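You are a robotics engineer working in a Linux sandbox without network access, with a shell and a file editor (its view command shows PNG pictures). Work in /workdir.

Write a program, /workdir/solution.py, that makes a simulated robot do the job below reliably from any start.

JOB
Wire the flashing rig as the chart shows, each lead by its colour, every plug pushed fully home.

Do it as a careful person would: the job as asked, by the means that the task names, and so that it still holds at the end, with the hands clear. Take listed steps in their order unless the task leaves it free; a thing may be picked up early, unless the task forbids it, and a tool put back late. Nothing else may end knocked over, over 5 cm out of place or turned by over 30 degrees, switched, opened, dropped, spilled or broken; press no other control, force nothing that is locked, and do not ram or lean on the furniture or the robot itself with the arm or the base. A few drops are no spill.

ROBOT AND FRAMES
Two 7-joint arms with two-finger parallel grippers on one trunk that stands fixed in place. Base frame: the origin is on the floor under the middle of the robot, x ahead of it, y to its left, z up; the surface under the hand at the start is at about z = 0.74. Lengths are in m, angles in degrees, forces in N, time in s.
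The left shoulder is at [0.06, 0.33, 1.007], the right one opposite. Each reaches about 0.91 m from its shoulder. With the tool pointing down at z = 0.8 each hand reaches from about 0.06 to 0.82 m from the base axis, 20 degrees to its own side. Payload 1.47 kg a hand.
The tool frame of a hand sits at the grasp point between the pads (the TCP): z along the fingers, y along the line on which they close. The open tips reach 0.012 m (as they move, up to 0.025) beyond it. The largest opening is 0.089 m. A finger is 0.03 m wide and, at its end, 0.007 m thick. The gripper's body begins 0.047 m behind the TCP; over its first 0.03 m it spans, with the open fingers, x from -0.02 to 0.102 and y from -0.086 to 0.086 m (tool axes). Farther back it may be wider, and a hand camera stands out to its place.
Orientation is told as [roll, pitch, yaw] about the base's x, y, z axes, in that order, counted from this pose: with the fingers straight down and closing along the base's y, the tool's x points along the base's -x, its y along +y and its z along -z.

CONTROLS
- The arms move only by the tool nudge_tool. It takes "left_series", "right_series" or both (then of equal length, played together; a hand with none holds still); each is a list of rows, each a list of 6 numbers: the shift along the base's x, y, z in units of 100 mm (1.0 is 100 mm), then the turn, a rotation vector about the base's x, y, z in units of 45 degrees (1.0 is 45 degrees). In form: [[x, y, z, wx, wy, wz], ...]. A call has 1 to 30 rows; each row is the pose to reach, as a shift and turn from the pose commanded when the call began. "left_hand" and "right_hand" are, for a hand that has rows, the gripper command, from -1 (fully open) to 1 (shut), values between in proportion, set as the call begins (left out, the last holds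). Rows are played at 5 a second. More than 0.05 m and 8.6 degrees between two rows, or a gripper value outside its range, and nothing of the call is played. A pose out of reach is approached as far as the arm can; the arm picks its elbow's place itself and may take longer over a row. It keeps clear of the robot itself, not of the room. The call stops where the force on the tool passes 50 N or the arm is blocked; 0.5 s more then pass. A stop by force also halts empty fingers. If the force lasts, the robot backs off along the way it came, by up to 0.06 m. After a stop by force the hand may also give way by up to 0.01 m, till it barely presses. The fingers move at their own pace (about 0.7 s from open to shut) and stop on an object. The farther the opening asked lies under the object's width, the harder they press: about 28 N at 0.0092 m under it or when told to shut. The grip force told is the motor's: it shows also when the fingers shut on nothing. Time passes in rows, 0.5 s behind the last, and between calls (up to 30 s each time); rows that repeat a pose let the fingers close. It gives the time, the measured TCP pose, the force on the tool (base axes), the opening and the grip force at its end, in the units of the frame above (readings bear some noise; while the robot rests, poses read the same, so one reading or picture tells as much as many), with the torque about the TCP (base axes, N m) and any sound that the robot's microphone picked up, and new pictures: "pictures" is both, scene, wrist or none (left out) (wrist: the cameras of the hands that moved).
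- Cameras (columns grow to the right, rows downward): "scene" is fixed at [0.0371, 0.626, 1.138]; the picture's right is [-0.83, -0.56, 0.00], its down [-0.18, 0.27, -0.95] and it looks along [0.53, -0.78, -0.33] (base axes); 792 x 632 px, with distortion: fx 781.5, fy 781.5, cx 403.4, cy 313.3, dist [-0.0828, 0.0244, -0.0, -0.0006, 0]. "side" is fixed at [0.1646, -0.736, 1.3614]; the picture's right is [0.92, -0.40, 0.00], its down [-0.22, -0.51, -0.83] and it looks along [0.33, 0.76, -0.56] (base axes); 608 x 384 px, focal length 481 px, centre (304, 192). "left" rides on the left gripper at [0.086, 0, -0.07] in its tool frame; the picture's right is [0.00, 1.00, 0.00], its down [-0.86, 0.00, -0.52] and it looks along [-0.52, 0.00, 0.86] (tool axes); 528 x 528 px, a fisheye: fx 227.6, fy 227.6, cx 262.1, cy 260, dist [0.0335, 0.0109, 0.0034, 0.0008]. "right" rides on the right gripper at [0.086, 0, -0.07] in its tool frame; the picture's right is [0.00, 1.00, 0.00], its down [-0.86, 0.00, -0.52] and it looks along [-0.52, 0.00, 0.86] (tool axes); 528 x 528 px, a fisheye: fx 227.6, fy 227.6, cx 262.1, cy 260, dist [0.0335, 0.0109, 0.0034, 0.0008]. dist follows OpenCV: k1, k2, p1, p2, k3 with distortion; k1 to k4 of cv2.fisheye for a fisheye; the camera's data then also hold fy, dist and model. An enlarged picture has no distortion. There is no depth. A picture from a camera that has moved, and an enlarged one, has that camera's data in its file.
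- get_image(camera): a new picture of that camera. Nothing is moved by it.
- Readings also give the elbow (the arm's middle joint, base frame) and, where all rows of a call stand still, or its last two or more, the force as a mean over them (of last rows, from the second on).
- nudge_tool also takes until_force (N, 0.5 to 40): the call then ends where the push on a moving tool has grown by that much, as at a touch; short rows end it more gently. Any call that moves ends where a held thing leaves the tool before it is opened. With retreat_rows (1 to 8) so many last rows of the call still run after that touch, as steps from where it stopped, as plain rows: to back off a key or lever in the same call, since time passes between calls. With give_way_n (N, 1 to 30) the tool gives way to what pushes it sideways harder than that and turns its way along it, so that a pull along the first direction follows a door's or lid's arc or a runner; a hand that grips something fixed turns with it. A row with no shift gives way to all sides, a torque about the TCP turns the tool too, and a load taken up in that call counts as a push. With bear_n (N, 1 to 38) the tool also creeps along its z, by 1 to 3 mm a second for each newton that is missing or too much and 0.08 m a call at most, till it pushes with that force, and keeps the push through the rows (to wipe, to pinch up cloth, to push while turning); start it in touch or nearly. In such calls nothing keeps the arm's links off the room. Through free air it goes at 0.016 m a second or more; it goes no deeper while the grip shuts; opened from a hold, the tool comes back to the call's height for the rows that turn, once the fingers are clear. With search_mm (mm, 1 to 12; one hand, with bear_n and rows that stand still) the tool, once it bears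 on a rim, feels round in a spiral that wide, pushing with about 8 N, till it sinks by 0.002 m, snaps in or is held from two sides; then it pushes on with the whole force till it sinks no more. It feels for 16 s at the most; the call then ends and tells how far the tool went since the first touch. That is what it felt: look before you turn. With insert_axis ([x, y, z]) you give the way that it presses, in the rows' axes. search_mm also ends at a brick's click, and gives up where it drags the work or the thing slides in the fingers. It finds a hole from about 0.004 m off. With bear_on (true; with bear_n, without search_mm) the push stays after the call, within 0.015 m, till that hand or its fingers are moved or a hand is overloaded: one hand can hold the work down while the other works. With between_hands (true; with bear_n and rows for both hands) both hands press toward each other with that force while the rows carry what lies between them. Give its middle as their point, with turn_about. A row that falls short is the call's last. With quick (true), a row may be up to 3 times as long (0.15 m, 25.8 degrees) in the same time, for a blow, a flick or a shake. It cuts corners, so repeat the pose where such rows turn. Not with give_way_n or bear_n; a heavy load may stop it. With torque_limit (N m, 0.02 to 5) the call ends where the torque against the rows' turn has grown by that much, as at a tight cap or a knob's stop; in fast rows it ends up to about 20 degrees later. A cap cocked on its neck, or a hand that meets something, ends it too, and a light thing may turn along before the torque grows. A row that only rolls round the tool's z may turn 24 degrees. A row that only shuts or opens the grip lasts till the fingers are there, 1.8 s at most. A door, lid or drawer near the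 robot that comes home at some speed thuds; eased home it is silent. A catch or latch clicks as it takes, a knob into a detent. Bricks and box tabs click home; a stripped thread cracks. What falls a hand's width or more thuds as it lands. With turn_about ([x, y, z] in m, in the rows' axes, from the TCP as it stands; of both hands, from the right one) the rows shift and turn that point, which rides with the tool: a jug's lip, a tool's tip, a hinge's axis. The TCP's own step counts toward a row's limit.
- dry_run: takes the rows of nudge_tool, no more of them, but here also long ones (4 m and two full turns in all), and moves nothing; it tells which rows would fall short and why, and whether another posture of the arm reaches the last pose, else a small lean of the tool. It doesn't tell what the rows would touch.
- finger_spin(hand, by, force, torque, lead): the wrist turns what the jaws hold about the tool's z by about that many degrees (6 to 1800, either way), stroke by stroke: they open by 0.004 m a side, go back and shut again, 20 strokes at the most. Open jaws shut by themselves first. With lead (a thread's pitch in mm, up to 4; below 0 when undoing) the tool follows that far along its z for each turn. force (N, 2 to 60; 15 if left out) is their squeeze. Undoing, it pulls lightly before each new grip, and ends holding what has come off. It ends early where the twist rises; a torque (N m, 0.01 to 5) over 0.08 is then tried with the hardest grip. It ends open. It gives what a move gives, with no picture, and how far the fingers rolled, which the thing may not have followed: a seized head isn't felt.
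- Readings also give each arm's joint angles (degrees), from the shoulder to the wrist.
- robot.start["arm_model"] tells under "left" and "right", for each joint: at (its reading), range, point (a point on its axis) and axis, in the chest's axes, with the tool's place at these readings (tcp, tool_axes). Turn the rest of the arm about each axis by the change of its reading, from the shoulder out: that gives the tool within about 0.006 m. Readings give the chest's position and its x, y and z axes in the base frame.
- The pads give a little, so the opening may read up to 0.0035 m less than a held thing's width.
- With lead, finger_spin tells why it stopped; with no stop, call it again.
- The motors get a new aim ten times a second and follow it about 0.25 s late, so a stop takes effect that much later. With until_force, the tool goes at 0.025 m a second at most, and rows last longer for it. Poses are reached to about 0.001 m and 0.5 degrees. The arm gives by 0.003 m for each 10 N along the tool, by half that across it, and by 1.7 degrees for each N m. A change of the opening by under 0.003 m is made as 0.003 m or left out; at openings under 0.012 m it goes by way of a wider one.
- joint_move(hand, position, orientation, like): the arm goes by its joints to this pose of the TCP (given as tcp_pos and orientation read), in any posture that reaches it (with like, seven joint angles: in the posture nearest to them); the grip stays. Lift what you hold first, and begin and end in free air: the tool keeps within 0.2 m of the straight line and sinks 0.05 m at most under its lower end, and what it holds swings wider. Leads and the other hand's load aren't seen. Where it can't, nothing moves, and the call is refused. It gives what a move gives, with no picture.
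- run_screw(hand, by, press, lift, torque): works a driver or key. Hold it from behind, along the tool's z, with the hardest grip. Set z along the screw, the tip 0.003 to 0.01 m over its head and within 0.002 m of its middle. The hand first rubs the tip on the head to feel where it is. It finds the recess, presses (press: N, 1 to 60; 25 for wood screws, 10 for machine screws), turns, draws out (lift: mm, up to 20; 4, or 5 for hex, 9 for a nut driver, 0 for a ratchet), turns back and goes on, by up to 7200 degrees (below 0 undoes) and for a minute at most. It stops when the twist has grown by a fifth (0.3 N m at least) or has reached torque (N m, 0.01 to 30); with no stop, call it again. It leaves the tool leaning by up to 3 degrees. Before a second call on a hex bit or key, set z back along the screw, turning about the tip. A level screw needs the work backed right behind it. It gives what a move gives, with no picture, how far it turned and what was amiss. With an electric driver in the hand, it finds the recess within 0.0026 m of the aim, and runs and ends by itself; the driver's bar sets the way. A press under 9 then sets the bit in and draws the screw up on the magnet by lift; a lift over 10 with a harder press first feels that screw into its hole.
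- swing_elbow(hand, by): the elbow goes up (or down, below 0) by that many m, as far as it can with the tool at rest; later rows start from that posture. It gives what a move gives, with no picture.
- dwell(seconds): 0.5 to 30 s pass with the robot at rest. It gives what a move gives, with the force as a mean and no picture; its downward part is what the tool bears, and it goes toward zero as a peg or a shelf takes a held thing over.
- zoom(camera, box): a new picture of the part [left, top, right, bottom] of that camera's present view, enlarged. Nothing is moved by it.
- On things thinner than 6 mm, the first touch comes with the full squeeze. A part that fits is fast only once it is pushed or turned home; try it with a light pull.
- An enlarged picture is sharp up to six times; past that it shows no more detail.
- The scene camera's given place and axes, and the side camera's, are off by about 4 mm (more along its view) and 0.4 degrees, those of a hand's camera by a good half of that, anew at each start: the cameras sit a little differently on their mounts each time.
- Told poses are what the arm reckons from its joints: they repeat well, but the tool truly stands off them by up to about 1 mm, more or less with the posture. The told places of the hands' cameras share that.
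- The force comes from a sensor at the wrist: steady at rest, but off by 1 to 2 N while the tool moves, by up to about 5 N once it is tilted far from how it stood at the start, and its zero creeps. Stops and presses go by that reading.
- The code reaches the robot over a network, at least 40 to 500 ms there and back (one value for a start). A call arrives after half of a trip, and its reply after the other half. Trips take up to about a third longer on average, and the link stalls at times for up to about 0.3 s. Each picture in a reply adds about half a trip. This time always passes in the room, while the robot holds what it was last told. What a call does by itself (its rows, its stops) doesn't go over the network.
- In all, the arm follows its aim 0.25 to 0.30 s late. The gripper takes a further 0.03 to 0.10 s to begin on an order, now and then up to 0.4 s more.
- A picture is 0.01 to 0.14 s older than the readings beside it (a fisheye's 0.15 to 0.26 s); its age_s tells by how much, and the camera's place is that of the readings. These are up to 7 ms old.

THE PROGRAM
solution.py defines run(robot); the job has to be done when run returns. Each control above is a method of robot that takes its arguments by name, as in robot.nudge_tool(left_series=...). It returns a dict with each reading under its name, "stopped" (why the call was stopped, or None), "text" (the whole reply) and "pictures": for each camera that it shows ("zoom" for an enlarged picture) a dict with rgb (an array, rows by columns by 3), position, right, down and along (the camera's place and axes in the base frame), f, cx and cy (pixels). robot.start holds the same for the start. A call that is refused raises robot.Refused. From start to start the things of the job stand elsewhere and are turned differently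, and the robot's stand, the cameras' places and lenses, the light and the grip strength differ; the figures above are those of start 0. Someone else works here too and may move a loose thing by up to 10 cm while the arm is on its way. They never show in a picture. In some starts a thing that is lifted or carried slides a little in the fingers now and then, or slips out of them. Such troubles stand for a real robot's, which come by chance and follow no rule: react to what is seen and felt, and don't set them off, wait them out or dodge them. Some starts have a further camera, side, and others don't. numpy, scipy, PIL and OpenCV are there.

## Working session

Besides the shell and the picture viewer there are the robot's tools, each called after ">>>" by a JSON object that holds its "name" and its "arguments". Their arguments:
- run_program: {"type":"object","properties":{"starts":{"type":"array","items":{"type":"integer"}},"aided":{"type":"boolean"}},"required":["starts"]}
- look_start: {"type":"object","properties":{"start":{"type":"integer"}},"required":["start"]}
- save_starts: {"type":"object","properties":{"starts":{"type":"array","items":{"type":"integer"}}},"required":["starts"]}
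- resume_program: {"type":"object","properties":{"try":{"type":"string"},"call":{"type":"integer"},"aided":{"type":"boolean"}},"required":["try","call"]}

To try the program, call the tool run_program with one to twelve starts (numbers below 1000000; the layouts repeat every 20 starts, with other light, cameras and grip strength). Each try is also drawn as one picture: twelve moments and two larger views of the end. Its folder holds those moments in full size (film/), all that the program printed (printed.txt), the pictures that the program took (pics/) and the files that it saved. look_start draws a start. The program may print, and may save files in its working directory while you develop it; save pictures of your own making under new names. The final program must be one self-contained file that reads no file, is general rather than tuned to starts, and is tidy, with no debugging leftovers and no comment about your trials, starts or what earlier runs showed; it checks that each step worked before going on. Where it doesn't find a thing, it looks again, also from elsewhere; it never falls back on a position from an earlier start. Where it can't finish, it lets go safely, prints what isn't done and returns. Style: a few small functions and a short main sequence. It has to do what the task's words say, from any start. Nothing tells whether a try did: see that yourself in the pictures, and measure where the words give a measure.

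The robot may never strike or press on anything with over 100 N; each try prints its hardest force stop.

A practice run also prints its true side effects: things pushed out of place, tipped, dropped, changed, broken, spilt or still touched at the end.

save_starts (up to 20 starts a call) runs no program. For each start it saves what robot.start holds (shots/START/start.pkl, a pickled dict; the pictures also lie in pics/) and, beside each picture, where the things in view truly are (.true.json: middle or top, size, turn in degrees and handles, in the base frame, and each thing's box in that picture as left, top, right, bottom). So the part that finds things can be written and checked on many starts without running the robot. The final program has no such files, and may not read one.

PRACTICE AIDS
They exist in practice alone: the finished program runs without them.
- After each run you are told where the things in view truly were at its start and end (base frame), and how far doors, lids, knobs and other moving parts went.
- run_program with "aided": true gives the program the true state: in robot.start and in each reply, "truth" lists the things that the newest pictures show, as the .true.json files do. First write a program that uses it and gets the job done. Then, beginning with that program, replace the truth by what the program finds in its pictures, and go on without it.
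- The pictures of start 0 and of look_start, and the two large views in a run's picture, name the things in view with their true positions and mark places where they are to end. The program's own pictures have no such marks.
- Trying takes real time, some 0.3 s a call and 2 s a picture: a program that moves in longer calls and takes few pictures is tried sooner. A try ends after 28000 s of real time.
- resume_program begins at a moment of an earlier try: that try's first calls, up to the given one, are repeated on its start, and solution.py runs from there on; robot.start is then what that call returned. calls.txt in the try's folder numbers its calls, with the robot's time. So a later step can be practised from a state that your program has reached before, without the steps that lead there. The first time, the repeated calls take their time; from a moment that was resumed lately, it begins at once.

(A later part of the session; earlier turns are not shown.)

```bash
cd /workdir; cp dev/sol.py solution.py; python3 -c "import solution"; grep -n -i "open(\|\.save\|imwrite\|truth\|trial\|start [0-9]" solution.py; awk 'length>120' solution.py | wc -l; md5sum solution.py
```

```text
0
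3d80ac0eb0ff1512fdd6653f3cf996b7  solution.py
```

>>> {"name": "run_program", "arguments": {"starts": [66,67,68,69,71,72,73,76,77,78,79,80]}}

```text
start 66: the program ran to its end; ended at 734 s after 450 calls; force stops 0; side effects: none; picture: runs/026_start66/film.png
truly, at the start (base frame, m): red lead middle [0.383, 0.235, 0.749]; red plug middle [0.48, 0.281, 0.752], turned -90.0 degrees; red plug middle [0.48, 0.189, 0.752], turned -90.0 degrees; black lead middle [0.384, 0.095, 0.749]; black plug middle [0.48, 0.141, 0.752], turned -90.0 degrees; black plug middle [0.48, 0.049, 0.752], turned -90.0 degrees; yellow lead middle [0.383, -0.045, 0.749]; yellow plug middle [0.479, 0.001, 0.752], turned -90.0 degrees; yellow plug middle [0.48, -0.091, 0.752], turned -90.0 degrees; white lead middle [0.384, -0.185, 0.749]; white plug middle [0.478, -0.139, 0.751], turned -90.0 degrees; white plug middle [0.478, -0.231, 0.751], turned -90.0 degrees; mini computer middle [0.592, -0.203, 0.774], turned -90.0 degrees; service box middle [0.592, -0.09, 0.774], turned -90.0 degrees; brown work mat middle [0.48, 0.025, 0.747], turned -90.0 degrees; board jig middle [0.592, 0.062, 0.778], turned -90.0 degrees
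truly, at the end (base frame, m): red lead middle [0.442, 0.153, 0.76]; red plug middle [0.532, 0.23, 0.772], turned -89.0 degrees; red plug middle [0.532, 0.075, 0.772], turned -90.0 degrees; black lead middle [0.437, 0.155, 0.759]; black plug middle [0.532, 0.19, 0.772], turned -90.0 degrees; black plug middle [0.533, 0.117, 0.772], turned -90.0 degrees; yellow lead middle [0.436, -0.025, 0.76]; yellow plug middle [0.532, 0.012, 0.772], turned -91.0 degrees; yellow plug middle [0.532, -0.066, 0.772], turned -90.0 degrees; white lead middle [0.437, -0.158, 0.76]; white plug middle [0.53, -0.113, 0.772], turned -90.0 degrees; white plug middle [0.53, -0.203, 0.772], turned -90.0 degrees; bench supply middle [0.594, 0.23, 0.785], turned -90.0 degrees; mini computer middle [0.595, -0.203, 0.774], turned -90.0 degrees; service box middle [0.595, -0.09, 0.774], turned -90.0 degrees
All eight plugs are home.

start 67: the program ran to its end; ended at 756 s after 458 calls; force stops 0; side effects: none; picture: runs/026_start67/film.png
truly, at the start (base frame, m): red lead middle [0.289, 0.224, 0.749]; red plug middle [0.386, 0.27, 0.752], turned -90.0 degrees; red plug middle [0.386, 0.178, 0.752], turned -90.0 degrees; black lead middle [0.29, 0.084, 0.749]; black plug middle [0.386, 0.13, 0.752], turned -90.0 degrees; black plug middle [0.386, 0.038, 0.752], turned -90.0 degrees; yellow lead middle [0.29, -0.056, 0.749]; yellow plug middle [0.385, -0.01, 0.752], turned -90.0 degrees; yellow plug middle [0.386, -0.102, 0.752], turned -90.0 degrees; white lead middle [0.29, -0.196, 0.749]; white plug middle [0.384, -0.15, 0.751], turned -90.0 degrees; white plug middle [0.384, -0.242, 0.751], turned -90.0 degrees; service box middle [0.498, -0.1, 0.774],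 turned -90.0 degrees; mini computer middle [0.498, -0.213, 0.774], turned -90.0 degrees; bench supply middle [0.498, 0.22, 0.785], turned -90.0 degrees; board jig middle [0.498, 0.052, 0.778], turned -90.0 degrees
truly, at the end (base frame, m): red lead middle [0.348, 0.142, 0.76]; red plug middle [0.438, 0.219, 0.772], turned -89.0 degrees; red plug middle [0.439, 0.065, 0.772], turned -90.0 degrees; black lead middle [0.343, 0.145, 0.759]; black plug middle [0.439, 0.179, 0.772], turned -90.0 degrees; black plug middle [0.439, 0.106, 0.772], turned -90.0 degrees; yellow lead middle [0.343, -0.037, 0.76]; yellow plug middle [0.439, 0.002, 0.772], turned -90.0 degrees; yellow plug middle [0.438, -0.077, 0.772], turned -90.0 degrees; white lead middle [0.344, -0.169, 0.76]; white plug middle [0.437, -0.125, 0.772], turned -90.0 degrees; white plug middle [0.437, -0.214, 0.772], turned -90.0 degrees; bench supply middle [0.501, 0.22, 0.785], turned -90.0 degrees; mini computer middle [0.501, -0.214, 0.774], turned -90.0 degrees; service box middle [0.501, -0.101, 0.774], turned -90.0 degrees; board jig middle [0.501, 0.052, 0.778], turned -90.0 degrees
All eight plugs are home.

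start 68: the program ran to its end; ended at 883 s after 461 calls; force stops 0; side effects: none; picture: runs/026_start68/film.png
truly, at the start (base frame, m): red lead middle [0.437, 0.235, 0.749]; red plug middle [0.534, 0.281, 0.752], turned -90.0 degrees; red plug middle [0.534, 0.189, 0.752], turned -90.0 degrees; black lead middle [0.438, 0.095, 0.749]; black plug middle [0.534, 0.141, 0.752], turned -90.0 degrees; black plug middle [0.534, 0.049, 0.752], turned -90.0 degrees; yellow lead middle [0.438, -0.045, 0.749]; yellow plug middle [0.534, 0.001, 0.752], turned -90.0 degrees; yellow plug middle [0.534, -0.091, 0.752], turned -90.0 degrees; white lead middle [0.438, -0.185, 0.749]; white plug middle [0.532, -0.139, 0.751], turned -90.0 degrees; white plug middle [0.532, -0.231, 0.751], turned -90.0 degrees; mini computer middle [0.646, -0.203, 0.774], turned -90.0 degrees; service box middle [0.646, -0.09, 0.774], turned -90.0 degrees; brown work mat middle [0.534, 0.025, 0.747], turned -90.0 degrees; bench supply middle [0.646, 0.23, 0.785], turned -90.0 degrees
truly, at the end (base frame, m): red lead middle [0.496, 0.153, 0.76]; red plug middle [0.586, 0.23, 0.772], turned -89.0 degrees; red plug middle [0.587, 0.075, 0.772], turned -90.0 degrees; black lead middle [0.491, 0.155, 0.759]; black plug middle [0.587, 0.19, 0.772], turned -90.0 degrees; black plug middle [0.587, 0.117, 0.772], turned -90.0 degrees; yellow lead middle [0.491, -0.025, 0.759]; yellow plug middle [0.586, 0.012, 0.772], turned -90.0 degrees; yellow plug middle [0.586, -0.066, 0.772], turned -90.0 degrees; white lead middle [0.492, -0.157, 0.76]; white plug middle [0.584, -0.113, 0.772], turned -90.0 degrees; white plug middle [0.585, -0.203, 0.772], turned -90.0 degrees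; bench supply middle [0.649, 0.23, 0.785], turned -90.0 degrees; mini computer middle [0.649, -0.203, 0.774], turned -90.0 degrees
All eight plugs are home.

start 69: the program ran to its end; ended at 901 s after 454 calls; force stops 0; side effects: none; picture: runs/026_start69/film.png
truly, at the start (base frame, m): red lead middle [0.283, 0.335, 0.749]; red plug middle [0.38, 0.381, 0.752], turned -90.0 degrees; red plug middle [0.38, 0.289, 0.752], turned -90.0 degrees; black lead middle [0.284, 0.195, 0.749]; black plug middle [0.38, 0.241, 0.752], turned -90.0 degrees; black plug middle [0.38, 0.149, 0.752], turned -90.0 degrees; yellow lead middle [0.283, 0.055, 0.749]; yellow plug middle [0.379, 0.101, 0.752], turned -90.0 degrees; yellow plug middle [0.379, 0.009, 0.752], turned -90.0 degrees; white lead middle [0.284, -0.085, 0.749]; white plug middle [0.378, -0.039, 0.751], turned -90.0 degrees; white plug middle [0.378, -0.131, 0.751], turned -90.0 degrees; service box middle [0.492, 0.01, 0.774], turned -90.0 degrees; wiring chart middle [0.683, 0.073, 0.873], turned -88.0 degrees; mini computer middle [0.492, -0.103, 0.774], turned -90.0 degrees; board jig middle [0.492, 0.162, 0.778], turned -90.0 degrees
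truly, at the end (base frame, m): red lead middle [0.342, 0.253, 0.76]; red plug middle [0.433, 0.33, 0.772], turned -90.0 degrees; red plug middle [0.433, 0.175, 0.772], turned -90.0 degrees; black lead middle [0.338, 0.255, 0.759]; black plug middle [0.433, 0.29, 0.772], turned -90.0 degrees; black plug middle [0.433, 0.217, 0.772], turned -90.0 degrees; yellow lead middle [0.337, 0.074, 0.76]; yellow plug middle [0.433, 0.112, 0.772], turned -90.0 degrees; yellow plug middle [0.433, 0.034, 0.772], turned -90.0 degrees; white lead middle [0.338, -0.058, 0.759]; white plug middle [0.431, -0.014, 0.772], turned -90.0 degrees; white plug middle [0.431, -0.103, 0.772], turned -90.0 degrees; bench supply middle [0.495, 0.33, 0.785], turned -90.0 degrees; board jig middle [0.495, 0.162, 0.778], turned -90.0 degrees; brown work mat middle [0.383, 0.125, 0.747], turned -90.0 degrees; mini computer middle [0.495, -0.103, 0.774], turned -90.0 degrees
All eight plugs are home.

start 71: the program ran to its end; ended at 693 s after 444 calls; force stops 0; side effects: none; picture: runs/026_start71/film.png
truly, at the start (base frame, m): red lead middle [0.385, 0.287, 0.749]; red plug middle [0.482, 0.333, 0.752], turned -90.0 degrees; red plug middle [0.481, 0.241, 0.752], turned -90.0 degrees; black lead middle [0.385, 0.146, 0.749]; black plug middle [0.481, 0.193, 0.752], turned -90.0 degrees; black plug middle [0.481, 0.101, 0.752], turned -90.0 degrees; yellow lead middle [0.385, 0.007, 0.749]; yellow plug middle [0.481, 0.053, 0.752], turned -90.0 degrees; yellow plug middle [0.481, -0.039, 0.752], turned -90.0 degrees; white lead middle [0.385, -0.134, 0.749]; white plug middle [0.479, -0.087, 0.751], turned -90.0 degrees; white plug middle [0.479, -0.179,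 0.751], turned -90.0 degrees; service box middle [0.593, -0.038, 0.774], turned -90.0 degrees; mini computer middle [0.593, -0.151, 0.774], turned -90.0 degrees; brown work mat middle [0.481, 0.077, 0.747], turned -90.0 degrees; board jig middle [0.593, 0.114, 0.778], turned -90.0 degrees
truly, at the end (base frame, m): red lead middle [0.443, 0.204, 0.76]; red plug middle [0.534, 0.281, 0.772], turned -90.0 degrees; red plug middle [0.533, 0.127, 0.772], turned -90.0 degrees; black lead middle [0.438, 0.207, 0.759]; black plug middle [0.534, 0.242, 0.772], turned -90.0 degrees; black plug middle [0.533, 0.169, 0.772], turned -90.0 degrees; yellow lead middle [0.437, 0.026, 0.759]; yellow plug middle [0.533, 0.064, 0.772], turned -91.0 degrees; yellow plug middle [0.533, -0.015, 0.772], turned -90.0 degrees; white lead middle [0.438, -0.107, 0.76]; white plug middle [0.531, -0.063, 0.772], turned -90.0 degrees; white plug middle [0.531, -0.151, 0.772], turned -90.0 degrees; bench supply middle [0.596, 0.282, 0.785], turned -90.0 degrees; mini computer middle [0.596, -0.151, 0.774], turned -90.0 degrees; board jig middle [0.596, 0.114, 0.778], turned -90.0 degrees; brown work mat middle [0.483, 0.077, 0.747], turned -90.0 degrees
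All eight plugs are home.

start 72: the program ran to its end; ended at 793 s after 463 calls; force stops 0; side effects: none; picture: runs/026_start72/film.png
truly, at the start (base frame, m): red lead middle [0.283, 0.235, 0.749]; red plug middle [0.38, 0.281, 0.752], turned -90.0 degrees; red plug middle [0.38, 0.189, 0.752], turned -90.0 degrees; black lead middle [0.284, 0.095, 0.749]; black plug middle [0.38, 0.141, 0.752], turned -90.0 degrees; black plug middle [0.38, 0.049, 0.752], turned -90.0 degrees; yellow lead middle [0.283, -0.045, 0.749]; yellow plug middle [0.379, 0.001, 0.752], turned -90.0 degrees; yellow plug middle [0.38, -0.091, 0.752], turned -90.0 degrees; white lead middle [0.284, -0.185, 0.749]; white plug middle [0.378, -0.139, 0.751], turned -90.0 degrees; white plug middle [0.378, -0.231, 0.751], turned -90.0 degrees; bench supply middle [0.492, 0.23, 0.785], turned -90.0 degrees; board jig middle [0.492, 0.062, 0.778], turned -90.0 degrees; service box middle [0.492, -0.09, 0.774], turned -90.0 degrees; mini computer middle [0.492, -0.203, 0.774], turned -90.0 degrees
truly, at the end (base frame, m): red lead middle [0.342, 0.153, 0.76]; red plug middle [0.433, 0.23, 0.772], turned -90.0 degrees; red plug middle [0.433, 0.075, 0.772], turned -90.0 degrees; black lead middle [0.337, 0.155, 0.759]; black plug middle [0.433, 0.19, 0.772], turned -90.0 degrees; black plug middle [0.433, 0.117, 0.772], turned -90.0 degrees; yellow lead middle [0.337, -0.026, 0.759]; yellow plug middle [0.433, 0.012, 0.772], turned -90.0 degrees; yellow plug middle [0.433, -0.066, 0.772], turned -89.0 degrees; white lead middle [0.338, -0.158, 0.76]; white plug middle [0.431, -0.114, 0.772], turned -90.0 degrees; white plug middle [0.431, -0.203, 0.772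], turned -90.0 degrees; bench supply middle [0.495, 0.23, 0.785], turned -90.0 degrees; mini computer middle [0.495, -0.203, 0.774], turned -90.0 degrees; service box middle [0.495, -0.09, 0.774], turned -90.0 degrees; board jig middle [0.495, 0.062, 0.778], turned -90.0 degrees
All eight plugs are home.

start 73: the program ran to its end; ended at 743 s after 457 calls; force stops 0; side effects: none; picture: runs/026_start73/film.png
truly, at the start (base frame, m): red lead middle [0.283, 0.335, 0.749]; red plug middle [0.38, 0.381, 0.752], turned -90.0 degrees; red plug middle [0.38, 0.289, 0.752], turned -90.0 degrees; black lead middle [0.284, 0.195, 0.749]; black plug middle [0.38, 0.241, 0.752], turned -90.0 degrees; black plug middle [0.38, 0.149, 0.752], turned -90.0 degrees; yellow lead middle [0.283, 0.055, 0.749]; yellow plug middle [0.379, 0.101, 0.752], turned -90.0 degrees; yellow plug middle [0.379, 0.009, 0.752], turned -90.0 degrees; white lead middle [0.284, -0.085, 0.749]; white plug middle [0.377, -0.039, 0.751], turned -90.0 degrees; white plug middle [0.377, -0.131, 0.751], turned -90.0 degrees; service box middle [0.492, 0.01, 0.774], turned -90.0 degrees; mini computer middle [0.492, -0.103, 0.774], turned -90.0 degrees; wiring chart middle [0.683, 0.07, 0.873], turned -91.0 degrees; board jig middle [0.492, 0.162, 0.778], turned -90.0 degrees
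truly, at the end (base frame, m): red lead middle [0.342, 0.253, 0.76]; red plug middle [0.432, 0.33, 0.772], turned -89.0 degrees; red plug middle [0.432, 0.175, 0.772], turned -90.0 degrees; black lead middle [0.337, 0.255, 0.759]; black plug middle [0.432, 0.29, 0.772], turned -90.0 degrees; black plug middle [0.433, 0.217, 0.772], turned -90.0 degrees; yellow lead middle [0.336, 0.075, 0.76]; yellow plug middle [0.432, 0.112, 0.772], turned -90.0 degrees; yellow plug middle [0.432, 0.034, 0.772], turned -90.0 degrees; white lead middle [0.337, -0.058, 0.76]; white plug middle [0.43, -0.014, 0.772], turned -90.0 degrees; white plug middle [0.43, -0.103, 0.772], turned -90.0 degrees; bench supply middle [0.494, 0.33, 0.785], turned -90.0 degrees; board jig middle [0.495, 0.162, 0.778], turned -90.0 degrees; brown work mat middle [0.382, 0.125, 0.747], turned -90.0 degrees; mini computer middle [0.495, -0.103, 0.774], turned -90.0 degrees
All eight plugs are home.

start 76: the program ran to its end; ended at 785 s after 479 calls; force stops 0; side effects: none; picture: runs/026_start76/film.png
truly, at the start (base frame, m): red lead middle [0.283, 0.235, 0.749]; red plug middle [0.38, 0.281, 0.752], turned -90.0 degrees; red plug middle [0.38, 0.189, 0.752], turned -90.0 degrees; black lead middle [0.284, 0.095, 0.749]; black plug middle [0.38, 0.141, 0.752], turned -90.0 degrees; black plug middle [0.38, 0.049, 0.752], turned -90.0 degrees; yellow lead middle [0.283, -0.045, 0.749]; yellow plug middle [0.379, 0.001, 0.752], turned -90.0 degrees; yellow plug middle [0.379, -0.091, 0.752], turned -90.0 degrees; white lead middle [0.284, -0.185, 0.749]; white plug middle [0.377, -0.139, 0.751], turned -90.0 degrees; white plug middle [0.377, -0.231, 0.751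], turned -90.0 degrees; service box middle [0.492, -0.09, 0.774], turned -90.0 degrees; mini computer middle [0.492, -0.203, 0.774], turned -90.0 degrees; bench supply middle [0.492, 0.23, 0.785], turned -90.0 degrees; board jig middle [0.492, 0.062, 0.778], turned -90.0 degrees
truly, at the end (base frame, m): red lead middle [0.341, 0.153, 0.76]; red plug middle [0.432, 0.23, 0.772], turned -90.0 degrees; red plug middle [0.432, 0.075, 0.772], turned -90.0 degrees; black lead middle [0.337, 0.155, 0.759]; black plug middle [0.432, 0.19, 0.772], turned -90.0 degrees; black plug middle [0.432, 0.117, 0.772], turned -90.0 degrees; yellow lead middle [0.336, -0.026, 0.76]; yellow plug middle [0.432, 0.012, 0.772], turned -90.0 degrees; yellow plug middle [0.432, -0.066, 0.772], turned -90.0 degrees; white lead middle [0.337, -0.157, 0.759]; white plug middle [0.43, -0.114, 0.772], turned -90.0 degrees; white plug middle [0.43, -0.203, 0.772], turned -91.0 degrees; bench supply middle [0.494, 0.23, 0.785], turned -90.0 degrees; mini computer middle [0.494, -0.203, 0.774], turned -90.0 degrees; service box middle [0.494, -0.09, 0.774], turned -90.0 degrees; board jig middle [0.494, 0.062, 0.778], turned -90.0 degrees
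red lead to DC SUPPLY PLUS: the plug slid in the fingers
All eight plugs are home.

start 77: the program ran to its end; ended at 722 s after 455 calls; force stops 0; side effects: none; picture: runs/026_start77/film.png
truly, at the start (base frame, m): red lead middle [0.391, 0.279, 0.749]; red plug middle [0.488, 0.323, 0.752], turned -91.0 degrees; red plug middle [0.486, 0.231, 0.752], turned -91.0 degrees; black lead middle [0.389, 0.139, 0.749]; black plug middle [0.486, 0.183, 0.752], turned -91.0 degrees; black plug middle [0.485, 0.091, 0.752], turned -91.0 degrees; yellow lead middle [0.387, -0.001, 0.749]; yellow plug middle [0.483, 0.044, 0.752], turned -91.0 degrees; yellow plug middle [0.482, -0.049, 0.752], turned -91.0 degrees; white lead middle [0.385, -0.141, 0.749]; white plug middle [0.479, -0.096, 0.751], turned -91.0 degrees; white plug middle [0.478, -0.188, 0.751], turned -91.0 degrees; mini computer middle [0.593, -0.162, 0.774], turned -91.0 degrees; service box middle [0.595, -0.049, 0.774], turned -91.0 degrees; brown work mat middle [0.484, 0.067, 0.747], turned -91.0 degrees; bench supply middle [0.599, 0.271, 0.785], turned -91.0 degrees
truly, at the end (base frame, m): red lead middle [0.447, 0.196, 0.76]; red plug middle [0.539, 0.271, 0.772], turned -90.0 degrees; red plug middle [0.537, 0.117, 0.772], turned -91.0 degrees; black lead middle [0.443, 0.199, 0.759]; black plug middle [0.539, 0.232, 0.772], turned -91.0 degrees; black plug middle [0.538, 0.159, 0.772], turned -91.0 degrees; yellow lead middle [0.44, 0.017, 0.759]; yellow plug middle [0.536, 0.054, 0.772], turned -91.0 degrees; yellow plug middle [0.535, -0.024, 0.772], turned -91.0 degrees; white lead middle [0.439, -0.115, 0.76]; white plug middle [0.532, -0.072,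 0.772], turned -91.0 degrees; white plug middle [0.531, -0.161, 0.772], turned -91.0 degrees; bench supply middle [0.601, 0.271, 0.785], turned -91.0 degrees; mini computer middle [0.596, -0.162, 0.774], turned -91.0 degrees; board jig middle [0.599, 0.103, 0.778], turned -91.0 degrees; brown work mat middle [0.486, 0.067, 0.747], turned -91.0 degrees
All eight plugs are home.

start 78: the program ran to its end; ended at 731 s after 457 calls; force stops 0; side effects: none; picture: runs/026_start78/film.png
truly, at the start (base frame, m): red lead middle [0.283, 0.285, 0.749]; red plug middle [0.38, 0.331, 0.752], turned -90.0 degrees; red plug middle [0.38, 0.239, 0.752], turned -90.0 degrees; black lead middle [0.284, 0.145, 0.749]; black plug middle [0.38, 0.191, 0.752], turned -90.0 degrees; black plug middle [0.38, 0.099, 0.752], turned -90.0 degrees; yellow lead middle [0.283, 0.005, 0.749]; yellow plug middle [0.379, 0.051, 0.752], turned -90.0 degrees; yellow plug middle [0.379, -0.041, 0.752], turned -90.0 degrees; white lead middle [0.284, -0.135, 0.749]; white plug middle [0.377, -0.089, 0.751], turned -90.0 degrees; white plug middle [0.377, -0.181, 0.751], turned -90.0 degrees; mini computer middle [0.492, -0.153, 0.774], turned -90.0 degrees; service box middle [0.492, -0.04, 0.774], turned -90.0 degrees; board jig middle [0.492, 0.112, 0.778], turned -90.0 degrees; brown work mat middle [0.38, 0.075, 0.747], turned -90.0 degrees
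truly, at the end (base frame, m): red lead middle [0.342, 0.203, 0.76]; red plug middle [0.432, 0.28, 0.772], turned -89.0 degrees; red plug middle [0.432, 0.125, 0.772], turned -90.0 degrees; black lead middle [0.337, 0.205, 0.759]; black plug middle [0.432, 0.24, 0.772], turned -90.0 degrees; black plug middle [0.432, 0.167, 0.772], turned -90.0 degrees; yellow lead middle [0.336, 0.025, 0.759]; yellow plug middle [0.432, 0.063, 0.772], turned -91.0 degrees; yellow plug middle [0.432, -0.016, 0.772], turned -90.0 degrees; white lead middle [0.337, -0.108, 0.76]; white plug middle [0.43, -0.064, 0.772], turned -90.0 degrees; white plug middle [0.43, -0.153, 0.772], turned -90.0 degrees; bench supply middle [0.494, 0.28, 0.785], turned -90.0 degrees; mini computer middle [0.494, -0.153, 0.774], turned -90.0 degrees; board jig middle [0.495, 0.112, 0.778], turned -90.0 degrees; brown work mat middle [0.382, 0.075, 0.747], turned -90.0 degrees
All eight plugs are home.

start 79: the program ran to its end; ended at 715 s after 463 calls; force stops 0; side effects: none; picture: runs/026_start79/film.png
truly, at the start (base frame, m): red lead middle [0.281, 0.17, 0.749]; red plug middle [0.377, 0.218, 0.752], turned -89.0 degrees; red plug middle [0.378, 0.126, 0.752], turned -89.0 degrees; black lead middle [0.284, 0.03, 0.749]; black plug middle [0.379, 0.078, 0.752], turned -89.0 degrees; black plug middle [0.38, -0.014, 0.752], turned -89.0 degrees; yellow lead middle [0.285, -0.11, 0.749]; yellow plug middle [0.381, -0.062, 0.752], turned -89.0 degrees; yellow plug middle [0.382, -0.154, 0.752], turned -89.0 degrees; white lead middle [0.288, -0.25, 0.749]; white plug middle [0.381, -0.202, 0.751], turned -89.0 degrees; white plug middle [0.382, -0.294, 0.751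], turned -89.0 degrees; bench supply middle [0.49, 0.168, 0.785], turned -89.0 degrees; board jig middle [0.492, 0.0, 0.778], turned -89.0 degrees; brown work mat middle [0.381, -0.038, 0.747], turned -89.0 degrees; mini computer middle [0.496, -0.265, 0.774], turned -89.0 degrees
truly, at the end (base frame, m): red lead middle [0.341, 0.089, 0.76]; red plug middle [0.43, 0.167, 0.772], turned -89.0 degrees; red plug middle [0.433, 0.013, 0.772], turned -90.0 degrees; black lead middle [0.336, 0.091, 0.759]; black plug middle [0.431, 0.127, 0.772], turned -89.0 degrees; black plug middle [0.432, 0.055, 0.772], turned -89.0 degrees; yellow lead middle [0.338, -0.089, 0.76]; yellow plug middle [0.433, -0.05, 0.772], turned -90.0 degrees; yellow plug middle [0.434, -0.128, 0.772], turned -89.0 degrees; white lead middle [0.341, -0.221, 0.759]; white plug middle [0.433, -0.176, 0.772], turned -89.0 degrees; white plug middle [0.434, -0.265, 0.771], turned -89.0 degrees; mini computer middle [0.499, -0.265, 0.774], turned -89.0 degrees; bench supply middle [0.492, 0.168, 0.785], turned -89.0 degrees; service box middle [0.497, -0.152, 0.774], turned -89.0 degrees; brown work mat middle [0.383, -0.038, 0.747], turned -89.0 degrees
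All eight plugs are home.

start 80: the program ran to its end; ended at 785 s after 462 calls; force stops 0; side effects: none; picture: runs/026_start80/film.png
truly, at the start (base frame, m): red lead middle [0.383, 0.135, 0.749]; red plug middle [0.48, 0.181, 0.752], turned -90.0 degrees; red plug middle [0.48, 0.089, 0.752], turned -90.0 degrees; black lead middle [0.384, -0.005, 0.749]; black plug middle [0.48, 0.041, 0.752], turned -90.0 degrees; black plug middle [0.48, -0.051, 0.752], turned -90.0 degrees; yellow lead middle [0.384, -0.145, 0.749]; yellow plug middle [0.48, -0.099, 0.752], turned -90.0 degrees; yellow plug middle [0.48, -0.191, 0.752], turned -90.0 degrees; white lead middle [0.384, -0.285, 0.749]; white plug middle [0.478, -0.239, 0.751], turned -90.0 degrees; white plug middle [0.478, -0.331, 0.751], turned -90.0 degrees; bench supply middle [0.592, 0.13, 0.785], turned -90.0 degrees; board jig middle [0.592, -0.038, 0.778], turned -90.0 degrees; service box middle [0.592, -0.19, 0.774], turned -90.0 degrees; mini computer middle [0.592, -0.303, 0.774], turned -90.0 degrees
truly, at the end (base frame, m): red lead middle [0.442, 0.053, 0.76]; red plug middle [0.533, 0.13, 0.772], turned -90.0 degrees; red plug middle [0.533, -0.025, 0.772], turned -90.0 degrees; black lead middle [0.437, 0.056, 0.759]; black plug middle [0.532, 0.09, 0.772], turned -90.0 degrees; black plug middle [0.533, 0.017, 0.772], turned -90.0 degrees; yellow lead middle [0.437, -0.126, 0.76]; yellow plug middle [0.532, -0.088, 0.772], turned -90.0 degrees; yellow plug middle [0.532, -0.166, 0.772], turned -89.0 degrees; white lead middle [0.437, -0.258, 0.76]; white plug middle [0.53, -0.214, 0.772], turned -90.0 degrees; white plug middle [0.53, -0.303, 0.772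], turned -90.0 degrees; mini computer middle [0.595, -0.303, 0.774], turned -90.0 degrees; service box middle [0.595, -0.19, 0.774], turned -90.0 degrees; bench supply middle [0.595, 0.13, 0.785], turned -90.0 degrees; brown work mat middle [0.482, -0.075, 0.747], turned -90.0 degrees
All eight plugs are home.
```

>>> {"name": "run_program", "arguments": {"starts": [700001,700002,700003,700004,700005,700010,700014,700015,912348,912353]}}

```text
start 700001: the program ran to its end; ended at 710 s after 461 calls; force stops 0; side effects: none; picture: runs/027_start700001/film.png
truly, at the start (base frame, m): red lead middle [0.283, 0.185, 0.749]; red plug middle [0.38, 0.231, 0.752], turned -90.0 degrees; red plug middle [0.38, 0.139, 0.752], turned -90.0 degrees; black lead middle [0.284, 0.045, 0.749]; black plug middle [0.38, 0.091, 0.752], turned -90.0 degrees; black plug middle [0.38, -0.001, 0.752], turned -90.0 degrees; yellow lead middle [0.284, -0.095, 0.749]; yellow plug middle [0.38, -0.049, 0.752], turned -90.0 degrees; yellow plug middle [0.38, -0.141, 0.752], turned -90.0 degrees; white lead middle [0.284, -0.235, 0.749]; white plug middle [0.378, -0.189, 0.751], turned -90.0 degrees; white plug middle [0.378, -0.281, 0.751], turned -90.0 degrees; bench supply middle [0.492, 0.18, 0.785], turned -90.0 degrees; mini computer middle [0.492, -0.253, 0.774], turned -90.0 degrees; service box middle [0.492, -0.14, 0.774], turned -90.0 degrees; board jig middle [0.492, 0.012, 0.778], turned -90.0 degrees
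truly, at the end (base frame, m): red lead middle [0.341, 0.102, 0.76]; red plug middle [0.432, 0.179, 0.772], turned -89.0 degrees; red plug middle [0.432, 0.025, 0.772], turned -90.0 degrees; black lead middle [0.337, 0.105, 0.759]; black plug middle [0.432, 0.14, 0.772], turned -90.0 degrees; black plug middle [0.432, 0.067, 0.772], turned -90.0 degrees; yellow lead middle [0.336, -0.076, 0.759]; yellow plug middle [0.432, -0.038, 0.772], turned -90.0 degrees; yellow plug middle [0.432, -0.116, 0.772], turned -90.0 degrees; white lead middle [0.337, -0.208, 0.76]; white plug middle [0.43, -0.164, 0.772], turned -90.0 degrees; white plug middle [0.43, -0.253, 0.772], turned -90.0 degrees; mini computer middle [0.495, -0.253, 0.774], turned -90.0 degrees; bench supply middle [0.494, 0.18, 0.785], turned -90.0 degrees; service box middle [0.495, -0.14, 0.774], turned -90.0 degrees
All eight plugs are home.

start 700002: the program ran to its end; ended at 874 s after 461 calls; force stops 0; side effects: none; picture: runs/027_start700002/film.png
truly, at the start (base frame, m): red lead middle [0.329, 0.131, 0.749]; red plug middle [0.426, 0.177, 0.752], turned -90.0 degrees; red plug middle [0.426, 0.085, 0.752], turned -90.0 degrees; black lead middle [0.329, -0.009, 0.749]; black plug middle [0.426, 0.037, 0.752], turned -90.0 degrees; black plug middle [0.426, -0.055, 0.752], turned -90.0 degrees; yellow lead middle [0.329, -0.149, 0.749]; yellow plug middle [0.425, -0.103, 0.752], turned -90.0 degrees; yellow plug middle [0.425, -0.195, 0.752], turned -90.0 degrees; white lead middle [0.329, -0.289, 0.749]; white plug middle [0.423, -0.243, 0.751], turned -90.0 degrees; white plug middle [0.423, -0.335, 0.751], turned -90.0 degrees; service box middle [0.538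, -0.194, 0.774], turned -90.0 degrees; mini computer middle [0.538, -0.307, 0.774], turned -90.0 degrees; brown work mat middle [0.426, -0.079, 0.747], turned -90.0 degrees; board jig middle [0.538, -0.042, 0.778], turned -90.0 degrees
truly, at the end (base frame, m): red lead middle [0.387, 0.049, 0.76]; red plug middle [0.478, 0.126, 0.772], turned -89.0 degrees; red plug middle [0.478, -0.029, 0.772], turned -90.0 degrees; black lead middle [0.383, 0.051, 0.759]; black plug middle [0.478, 0.086, 0.772], turned -90.0 degrees; black plug middle [0.478, 0.013, 0.772], turned -90.0 degrees; yellow lead middle [0.382, -0.13, 0.759]; yellow plug middle [0.478, -0.092, 0.772], turned -90.0 degrees; yellow plug middle [0.477, -0.17, 0.772], turned -89.0 degrees; white lead middle [0.383, -0.263, 0.76]; white plug middle [0.476, -0.218, 0.772], turned -90.0 degrees; white plug middle [0.476, -0.307, 0.772], turned -90.0 degrees; mini computer middle [0.54, -0.307, 0.774], turned -90.0 degrees; service box middle [0.54, -0.194, 0.774], turned -90.0 degrees; bench supply middle [0.54, 0.126, 0.785], turned -90.0 degrees; brown work mat middle [0.428, -0.079, 0.747], turned -90.0 degrees
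All eight plugs are home.

start 700003: the program ran to its end; ended at 789 s after 465 calls; force stops 0; side effects: none; picture: runs/027_start700003/film.png
truly, at the start (base frame, m): red lead middle [0.383, 0.236, 0.749]; red plug middle [0.48, 0.281, 0.752], turned -90.0 degrees; red plug middle [0.48, 0.189, 0.752], turned -90.0 degrees; black lead middle [0.382, 0.095, 0.749]; black plug middle [0.479, 0.141, 0.752], turned -90.0 degrees; black plug middle [0.478, 0.049, 0.752], turned -90.0 degrees; yellow lead middle [0.381, -0.044, 0.749]; yellow plug middle [0.477, 0.001, 0.752], turned -90.0 degrees; yellow plug middle [0.477, -0.091, 0.752], turned -90.0 degrees; white lead middle [0.38, -0.185, 0.749]; white plug middle [0.474, -0.139, 0.751], turned -90.0 degrees; white plug middle [0.474, -0.231, 0.751], turned -90.0 degrees; bench supply middle [0.592, 0.229, 0.785], turned -90.0 degrees; board jig middle [0.59, 0.061, 0.778], turned -90.0 degrees; service box middle [0.589, -0.091, 0.774], turned -90.0 degrees; brown work mat middle [0.478, 0.025, 0.747], turned -90.0 degrees
truly, at the end (base frame, m): red lead middle [0.441, 0.153, 0.76]; red plug middle [0.532, 0.229, 0.772], turned -90.0 degrees; red plug middle [0.531, 0.074, 0.772], turned -91.0 degrees; black lead middle [0.436, 0.155, 0.759]; black plug middle [0.532, 0.189, 0.772], turned -90.0 degrees; black plug middle [0.532, 0.116, 0.772], turned -90.0 degrees; yellow lead middle [0.435, -0.026, 0.759]; yellow plug middle [0.53, 0.011, 0.772], turned -91.0 degrees; yellow plug middle [0.53, -0.067, 0.772], turned -90.0 degrees; white lead middle [0.434, -0.158, 0.76]; white plug middle [0.527, -0.114, 0.772], turned -91.0 degrees; white plug middle [0.526, -0.204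, 0.772], turned -90.0 degrees; bench supply middle [0.595, 0.229, 0.785], turned -90.0 degrees; mini computer middle [0.591, -0.204, 0.774], turned -90.0 degrees; service box middle [0.592, -0.091, 0.774], turned -90.0 degrees
All eight plugs are home.

start 700004: the program ran to its end; ended at 766 s after 472 calls; force stops 0; side effects: none; picture: runs/027_start700004/film.png
truly, at the start (base frame, m): red lead middle [0.289, 0.122, 0.749]; red plug middle [0.386, 0.166, 0.752], turned -91.0 degrees; red plug middle [0.384, 0.074, 0.752], turned -91.0 degrees; black lead middle [0.286, -0.019, 0.749]; black plug middle [0.383, 0.026, 0.752], turned -91.0 degrees; black plug middle [0.381, -0.066, 0.752], turned -91.0 degrees; yellow lead middle [0.283, -0.158, 0.749]; yellow plug middle [0.38, -0.114, 0.752], turned -91.0 degrees; yellow plug middle [0.378, -0.206, 0.752], turned -91.0 degrees; white lead middle [0.281, -0.299, 0.749]; white plug middle [0.375, -0.254, 0.751], turned -91.0 degrees; white plug middle [0.374, -0.346, 0.751], turned -91.0 degrees; mini computer middle [0.489, -0.32, 0.774], turned -91.0 degrees; service box middle [0.491, -0.207, 0.774], turned -91.0 degrees; bench supply middle [0.497, 0.113, 0.785], turned -91.0 degrees; board jig middle [0.494, -0.055, 0.778], turned -91.0 degrees
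truly, at the end (base frame, m): red lead middle [0.345, 0.038, 0.76]; red plug middle [0.438, 0.113, 0.772], turned -91.0 degrees; red plug middle [0.435, -0.041, 0.772], turned -91.0 degrees; black lead middle [0.341, 0.041, 0.759]; black plug middle [0.437, 0.074, 0.772], turned -91.0 degrees; black plug middle [0.436, 0.001, 0.772], turned -91.0 degrees; yellow lead middle [0.337, -0.14, 0.76]; yellow plug middle [0.433, -0.104, 0.772], turned -92.0 degrees; yellow plug middle [0.431, -0.183, 0.772], turned -91.0 degrees; white lead middle [0.335, -0.272, 0.76]; white plug middle [0.429, -0.231, 0.772], turned -91.0 degrees; white plug middle [0.427, -0.319, 0.772], turned -91.0 degrees; mini computer middle [0.491, -0.32, 0.774], turned -91.0 degrees; service box middle [0.494, -0.208, 0.774], turned -91.0 degrees; bench supply middle [0.5, 0.113, 0.785], turned -91.0 degrees; brown work mat middle [0.383, -0.09, 0.747], turned -91.0 degrees
All eight plugs are home.

start 700005: the program ran to its end; ended at 742 s after 479 calls; force stops 0; side effects: none; picture: runs/027_start700005/film.png
truly, at the start (base frame, m): red lead middle [0.386, 0.222, 0.749]; red plug middle [0.482, 0.269, 0.752], turned -90.0 degrees; red plug middle [0.482, 0.177, 0.752], turned -90.0 degrees; black lead middle [0.387, 0.082, 0.749]; black plug middle [0.483, 0.129, 0.752], turned -90.0 degrees; black plug middle [0.484, 0.037, 0.752], turned -90.0 degrees; yellow lead middle [0.388, -0.058, 0.749]; yellow plug middle [0.483, -0.011, 0.752], turned -90.0 degrees; yellow plug middle [0.484, -0.103, 0.752], turned -90.0 degrees; white lead middle [0.389, -0.198, 0.749]; white plug middle [0.483, -0.151, 0.751], turned -90.0 degrees; white plug middle [0.483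, -0.243, 0.751], turned -90.0 degrees; bench supply middle [0.594, 0.219, 0.785], turned -90.0 degrees; board jig middle [0.595, 0.051, 0.778], turned -90.0 degrees; brown work mat middle [0.484, 0.013, 0.747], turned -90.0 degrees; mini computer middle [0.598, -0.214, 0.774], turned -90.0 degrees
truly, at the end (base frame, m): red lead middle [0.444, 0.14, 0.76]; red plug middle [0.534, 0.218, 0.772], turned -89.0 degrees; red plug middle [0.536, 0.064, 0.772], turned -90.0 degrees; black lead middle [0.439, 0.143, 0.759]; black plug middle [0.534, 0.178, 0.772], turned -90.0 degrees; black plug middle [0.535, 0.105, 0.772], turned -90.0 degrees; yellow lead middle [0.44, -0.037, 0.76]; yellow plug middle [0.535, 0.001, 0.772], turned -90.0 degrees; yellow plug middle [0.536, -0.077, 0.772], turned -90.0 degrees; white lead middle [0.442, -0.17, 0.76]; white plug middle [0.534, -0.125, 0.772], turned -90.0 degrees; white plug middle [0.535, -0.215, 0.772], turned -90.0 degrees; bench supply middle [0.596, 0.219, 0.785], turned -89.0 degrees; mini computer middle [0.6, -0.214, 0.774], turned -89.0 degrees; service box middle [0.599, -0.101, 0.774], turned -90.0 degrees
white lead to SERVICE BOX HOST: the plug slid in the fingers
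All eight plugs are home.

start 700010: the program ran to its end; ended at 716 s after 446 calls; force stops 0; side effects: none; picture: runs/027_start700010/film.png
truly, at the start (base frame, m): red lead middle [0.283, 0.285, 0.749]; red plug middle [0.38, 0.331, 0.752], turned -90.0 degrees; red plug middle [0.38, 0.239, 0.752], turned -90.0 degrees; black lead middle [0.284, 0.145, 0.749]; black plug middle [0.38, 0.191, 0.752], turned -90.0 degrees; black plug middle [0.38, 0.099, 0.752], turned -90.0 degrees; yellow lead middle [0.283, 0.005, 0.749]; yellow plug middle [0.379, 0.051, 0.752], turned -90.0 degrees; yellow plug middle [0.379, -0.041, 0.752], turned -90.0 degrees; white lead middle [0.284, -0.135, 0.749]; white plug middle [0.378, -0.089, 0.751], turned -90.0 degrees; white plug middle [0.378, -0.181, 0.751], turned -90.0 degrees; bench supply middle [0.492, 0.28, 0.785], turned -90.0 degrees; service box middle [0.492, -0.04, 0.774], turned -90.0 degrees; board jig middle [0.492, 0.112, 0.778], turned -90.0 degrees; mini computer middle [0.492, -0.153, 0.774], turned -90.0 degrees
truly, at the end (base frame, m): red lead middle [0.341, 0.203, 0.76]; red plug middle [0.432, 0.28, 0.772], turned -90.0 degrees; red plug middle [0.432, 0.125, 0.772], turned -90.0 degrees; black lead middle [0.337, 0.205, 0.759]; black plug middle [0.432, 0.24, 0.772], turned -90.0 degrees; black plug middle [0.432, 0.167, 0.772], turned -90.0 degrees; yellow lead middle [0.336, 0.025, 0.76]; yellow plug middle [0.432, 0.062, 0.772], turned -91.0 degrees; yellow plug middle [0.432, -0.016, 0.772], turned -90.0 degrees; white lead middle [0.337, -0.108, 0.76]; white plug middle [0.43, -0.064, 0.772], turned -90.0 degrees; white plug middle [0.429, -0.153,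 0.772], turned -90.0 degrees; bench supply middle [0.494, 0.28, 0.785], turned -90.0 degrees; mini computer middle [0.494, -0.153, 0.774], turned -90.0 degrees; board jig middle [0.494, 0.112, 0.778], turned -90.0 degrees; brown work mat middle [0.382, 0.075, 0.747], turned -90.0 degrees
All eight plugs are home.

start 700014: the program ran to its end; ended at 803 s after 463 calls; force stops 0; side effects: none; picture: runs/027_start700014/film.png
truly, at the start (base frame, m): red lead middle [0.283, 0.135, 0.749]; red plug middle [0.38, 0.181, 0.752], turned -90.0 degrees; red plug middle [0.38, 0.089, 0.752], turned -90.0 degrees; black lead middle [0.284, -0.005, 0.749]; black plug middle [0.38, 0.041, 0.752], turned -90.0 degrees; black plug middle [0.38, -0.051, 0.752], turned -90.0 degrees; yellow lead middle [0.284, -0.145, 0.749]; yellow plug middle [0.38, -0.099, 0.752], turned -90.0 degrees; yellow plug middle [0.38, -0.191, 0.752], turned -90.0 degrees; white lead middle [0.284, -0.285, 0.749]; white plug middle [0.378, -0.239, 0.751], turned -90.0 degrees; white plug middle [0.378, -0.331, 0.751], turned -90.0 degrees; bench supply middle [0.492, 0.13, 0.785], turned -90.0 degrees; service box middle [0.492, -0.19, 0.774], turned -90.0 degrees; mini computer middle [0.492, -0.303, 0.774], turned -90.0 degrees; board jig middle [0.492, -0.038, 0.778], turned -90.0 degrees
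truly, at the end (base frame, m): red lead middle [0.342, 0.053, 0.76]; red plug middle [0.433, 0.13, 0.772], turned -90.0 degrees; red plug middle [0.433, -0.025, 0.772], turned -90.0 degrees; black lead middle [0.337, 0.055, 0.759]; black plug middle [0.433, 0.09, 0.772], turned -90.0 degrees; black plug middle [0.433, 0.017, 0.772], turned -90.0 degrees; yellow lead middle [0.337, -0.126, 0.76]; yellow plug middle [0.432, -0.088, 0.772], turned -90.0 degrees; yellow plug middle [0.432, -0.166, 0.772], turned -90.0 degrees; white lead middle [0.337, -0.258, 0.76]; white plug middle [0.43, -0.214, 0.772], turned -90.0 degrees; white plug middle [0.429, -0.304, 0.772], turned -90.0 degrees; mini computer middle [0.494, -0.303, 0.774], turned -90.0 degrees; service box middle [0.495, -0.19, 0.774], turned -90.0 degrees; bench supply middle [0.495, 0.13, 0.785], turned -90.0 degrees; brown work mat middle [0.383, -0.075, 0.747], turned -90.0 degrees
All eight plugs are home.

start 700015: the program ran to its end; ended at 834 s after 460 calls; force stops 0; side effects: none; picture: runs/027_start700015/film.png
truly, at the start (base frame, m): red lead middle [0.337, 0.175, 0.749]; red plug middle [0.434, 0.22, 0.752], turned -91.0 degrees; red plug middle [0.433, 0.128, 0.752], turned -91.0 degrees; black lead middle [0.336, 0.035, 0.749]; black plug middle [0.432, 0.08, 0.752], turned -91.0 degrees; black plug middle [0.431, -0.012, 0.752], turned -91.0 degrees; yellow lead middle [0.334, -0.105, 0.749]; yellow plug middle [0.43, -0.06, 0.752], turned -91.0 degrees; yellow plug middle [0.429, -0.152, 0.752], turned -91.0 degrees; white lead middle [0.332, -0.245, 0.749]; white plug middle [0.426, -0.2, 0.751], turned -91.0 degrees; white plug middle [0.425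, -0.292, 0.751], turned -91.0 degrees; bench supply middle [0.546, 0.167, 0.785], turned -91.0 degrees; service box middle [0.541, -0.153, 0.774], turned -91.0 degrees; mini computer middle [0.54, -0.266, 0.774], turned -91.0 degrees; board jig middle [0.543, -0.001, 0.778], turned -91.0 degrees
truly, at the end (base frame, m): red lead middle [0.394, 0.092, 0.76]; red plug middle [0.486, 0.168, 0.772], turned -90.0 degrees; red plug middle [0.484, 0.013, 0.772], turned -91.0 degrees; black lead middle [0.389, 0.094, 0.759]; black plug middle [0.486, 0.128, 0.772], turned -91.0 degrees; black plug middle [0.485, 0.055, 0.772], turned -91.0 degrees; yellow lead middle [0.387, -0.087, 0.759]; yellow plug middle [0.483, -0.05, 0.772], turned -91.0 degrees; yellow plug middle [0.482, -0.129, 0.772], turned -90.0 degrees; white lead middle [0.386, -0.219, 0.76]; white plug middle [0.479, -0.176, 0.772], turned -91.0 degrees; white plug middle [0.478, -0.265, 0.772], turned -90.0 degrees; mini computer middle [0.543, -0.266, 0.774], turned -91.0 degrees; bench supply middle [0.548, 0.167, 0.785], turned -91.0 degrees; service box middle [0.544, -0.153, 0.774], turned -90.0 degrees; brown work mat middle [0.433, -0.036, 0.747], turned -91.0 degrees
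All eight plugs are home.

start 912348: the program ran to its end; ended at 848 s after 444 calls; force stops 0; side effects: none; picture: runs/027_start912348/film.png
truly, at the start (base frame, m): red lead middle [0.437, 0.235, 0.749]; red plug middle [0.534, 0.281, 0.752], turned -90.0 degrees; red plug middle [0.534, 0.189, 0.752], turned -90.0 degrees; black lead middle [0.438, 0.095, 0.749]; black plug middle [0.534, 0.141, 0.752], turned -90.0 degrees; black plug middle [0.534, 0.049, 0.752], turned -90.0 degrees; yellow lead middle [0.438, -0.045, 0.749]; yellow plug middle [0.534, 0.001, 0.752], turned -90.0 degrees; yellow plug middle [0.534, -0.091, 0.752], turned -90.0 degrees; white lead middle [0.438, -0.185, 0.749]; white plug middle [0.532, -0.139, 0.751], turned -90.0 degrees; white plug middle [0.532, -0.231, 0.751], turned -90.0 degrees; bench supply middle [0.646, 0.23, 0.785], turned -90.0 degrees; board jig middle [0.646, 0.062, 0.778], turned -90.0 degrees; brown work mat middle [0.534, 0.025, 0.747], turned -90.0 degrees; service box middle [0.646, -0.09, 0.774], turned -90.0 degrees
truly, at the end (base frame, m): red lead middle [0.496, 0.152, 0.76]; red plug middle [0.586, 0.23, 0.772], turned -89.0 degrees; red plug middle [0.587, 0.075, 0.772], turned -90.0 degrees; black lead middle [0.491, 0.155, 0.759]; black plug middle [0.587, 0.19, 0.772], turned -90.0 degrees; black plug middle [0.587, 0.117, 0.772], turned -90.0 degrees; yellow lead middle [0.491, -0.026, 0.76]; yellow plug middle [0.587, 0.011, 0.772], turned -90.0 degrees; yellow plug middle [0.586, -0.066, 0.772], turned -90.0 degrees; white lead middle [0.492, -0.158, 0.76]; white plug middle [0.585, -0.114, 0.772], turned -90.0 degrees; white plug middle [0.585, -0.203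, 0.772], turned -90.0 degrees; bench supply middle [0.649, 0.23, 0.785], turned -90.0 degrees; mini computer middle [0.649, -0.203, 0.774], turned -90.0 degrees
All eight plugs are home.

start 912353: the program ran to its end; ended at 762 s after 452 calls; force stops 0; side effects: none; picture: runs/027_start912353/film.png
truly, at the start (base frame, m): red lead middle [0.283, 0.335, 0.749]; red plug middle [0.38, 0.381, 0.752], turned -90.0 degrees; red plug middle [0.38, 0.289, 0.752], turned -90.0 degrees; black lead middle [0.284, 0.195, 0.749]; black plug middle [0.38, 0.241, 0.752], turned -90.0 degrees; black plug middle [0.38, 0.149, 0.752], turned -90.0 degrees; yellow lead middle [0.283, 0.055, 0.749]; yellow plug middle [0.379, 0.101, 0.752], turned -90.0 degrees; yellow plug middle [0.379, 0.009, 0.752], turned -90.0 degrees; white lead middle [0.284, -0.085, 0.749]; white plug middle [0.377, -0.039, 0.751], turned -90.0 degrees; white plug middle [0.377, -0.131, 0.751], turned -90.0 degrees; mini computer middle [0.492, -0.103, 0.774], turned -90.0 degrees; service box middle [0.492, 0.01, 0.774], turned -90.0 degrees; wiring chart middle [0.683, 0.07, 0.873], turned -91.0 degrees; board jig middle [0.492, 0.162, 0.778], turned -90.0 degrees
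truly, at the end (base frame, m): red lead middle [0.341, 0.253, 0.76]; red plug middle [0.432, 0.33, 0.772], turned -89.0 degrees; red plug middle [0.432, 0.175, 0.772], turned -90.0 degrees; black lead middle [0.337, 0.255, 0.759]; black plug middle [0.432, 0.29, 0.772], turned -90.0 degrees; black plug middle [0.433, 0.217, 0.772], turned -90.0 degrees; yellow lead middle [0.337, 0.075, 0.76]; yellow plug middle [0.432, 0.112, 0.772], turned -90.0 degrees; yellow plug middle [0.432, 0.034, 0.772], turned -90.0 degrees; white lead middle [0.337, -0.058, 0.76]; white plug middle [0.43, -0.014, 0.772], turned -90.0 degrees; white plug middle [0.43, -0.103, 0.772], turned -90.0 degrees; bench supply middle [0.494, 0.33, 0.785], turned -90.0 degrees; board jig middle [0.495, 0.162, 0.778], turned -90.0 degrees; brown work mat middle [0.382, 0.125, 0.747], turned -90.0 degrees; mini computer middle [0.494, -0.103, 0.774], turned -90.0 degrees
All eight plugs are home.
```

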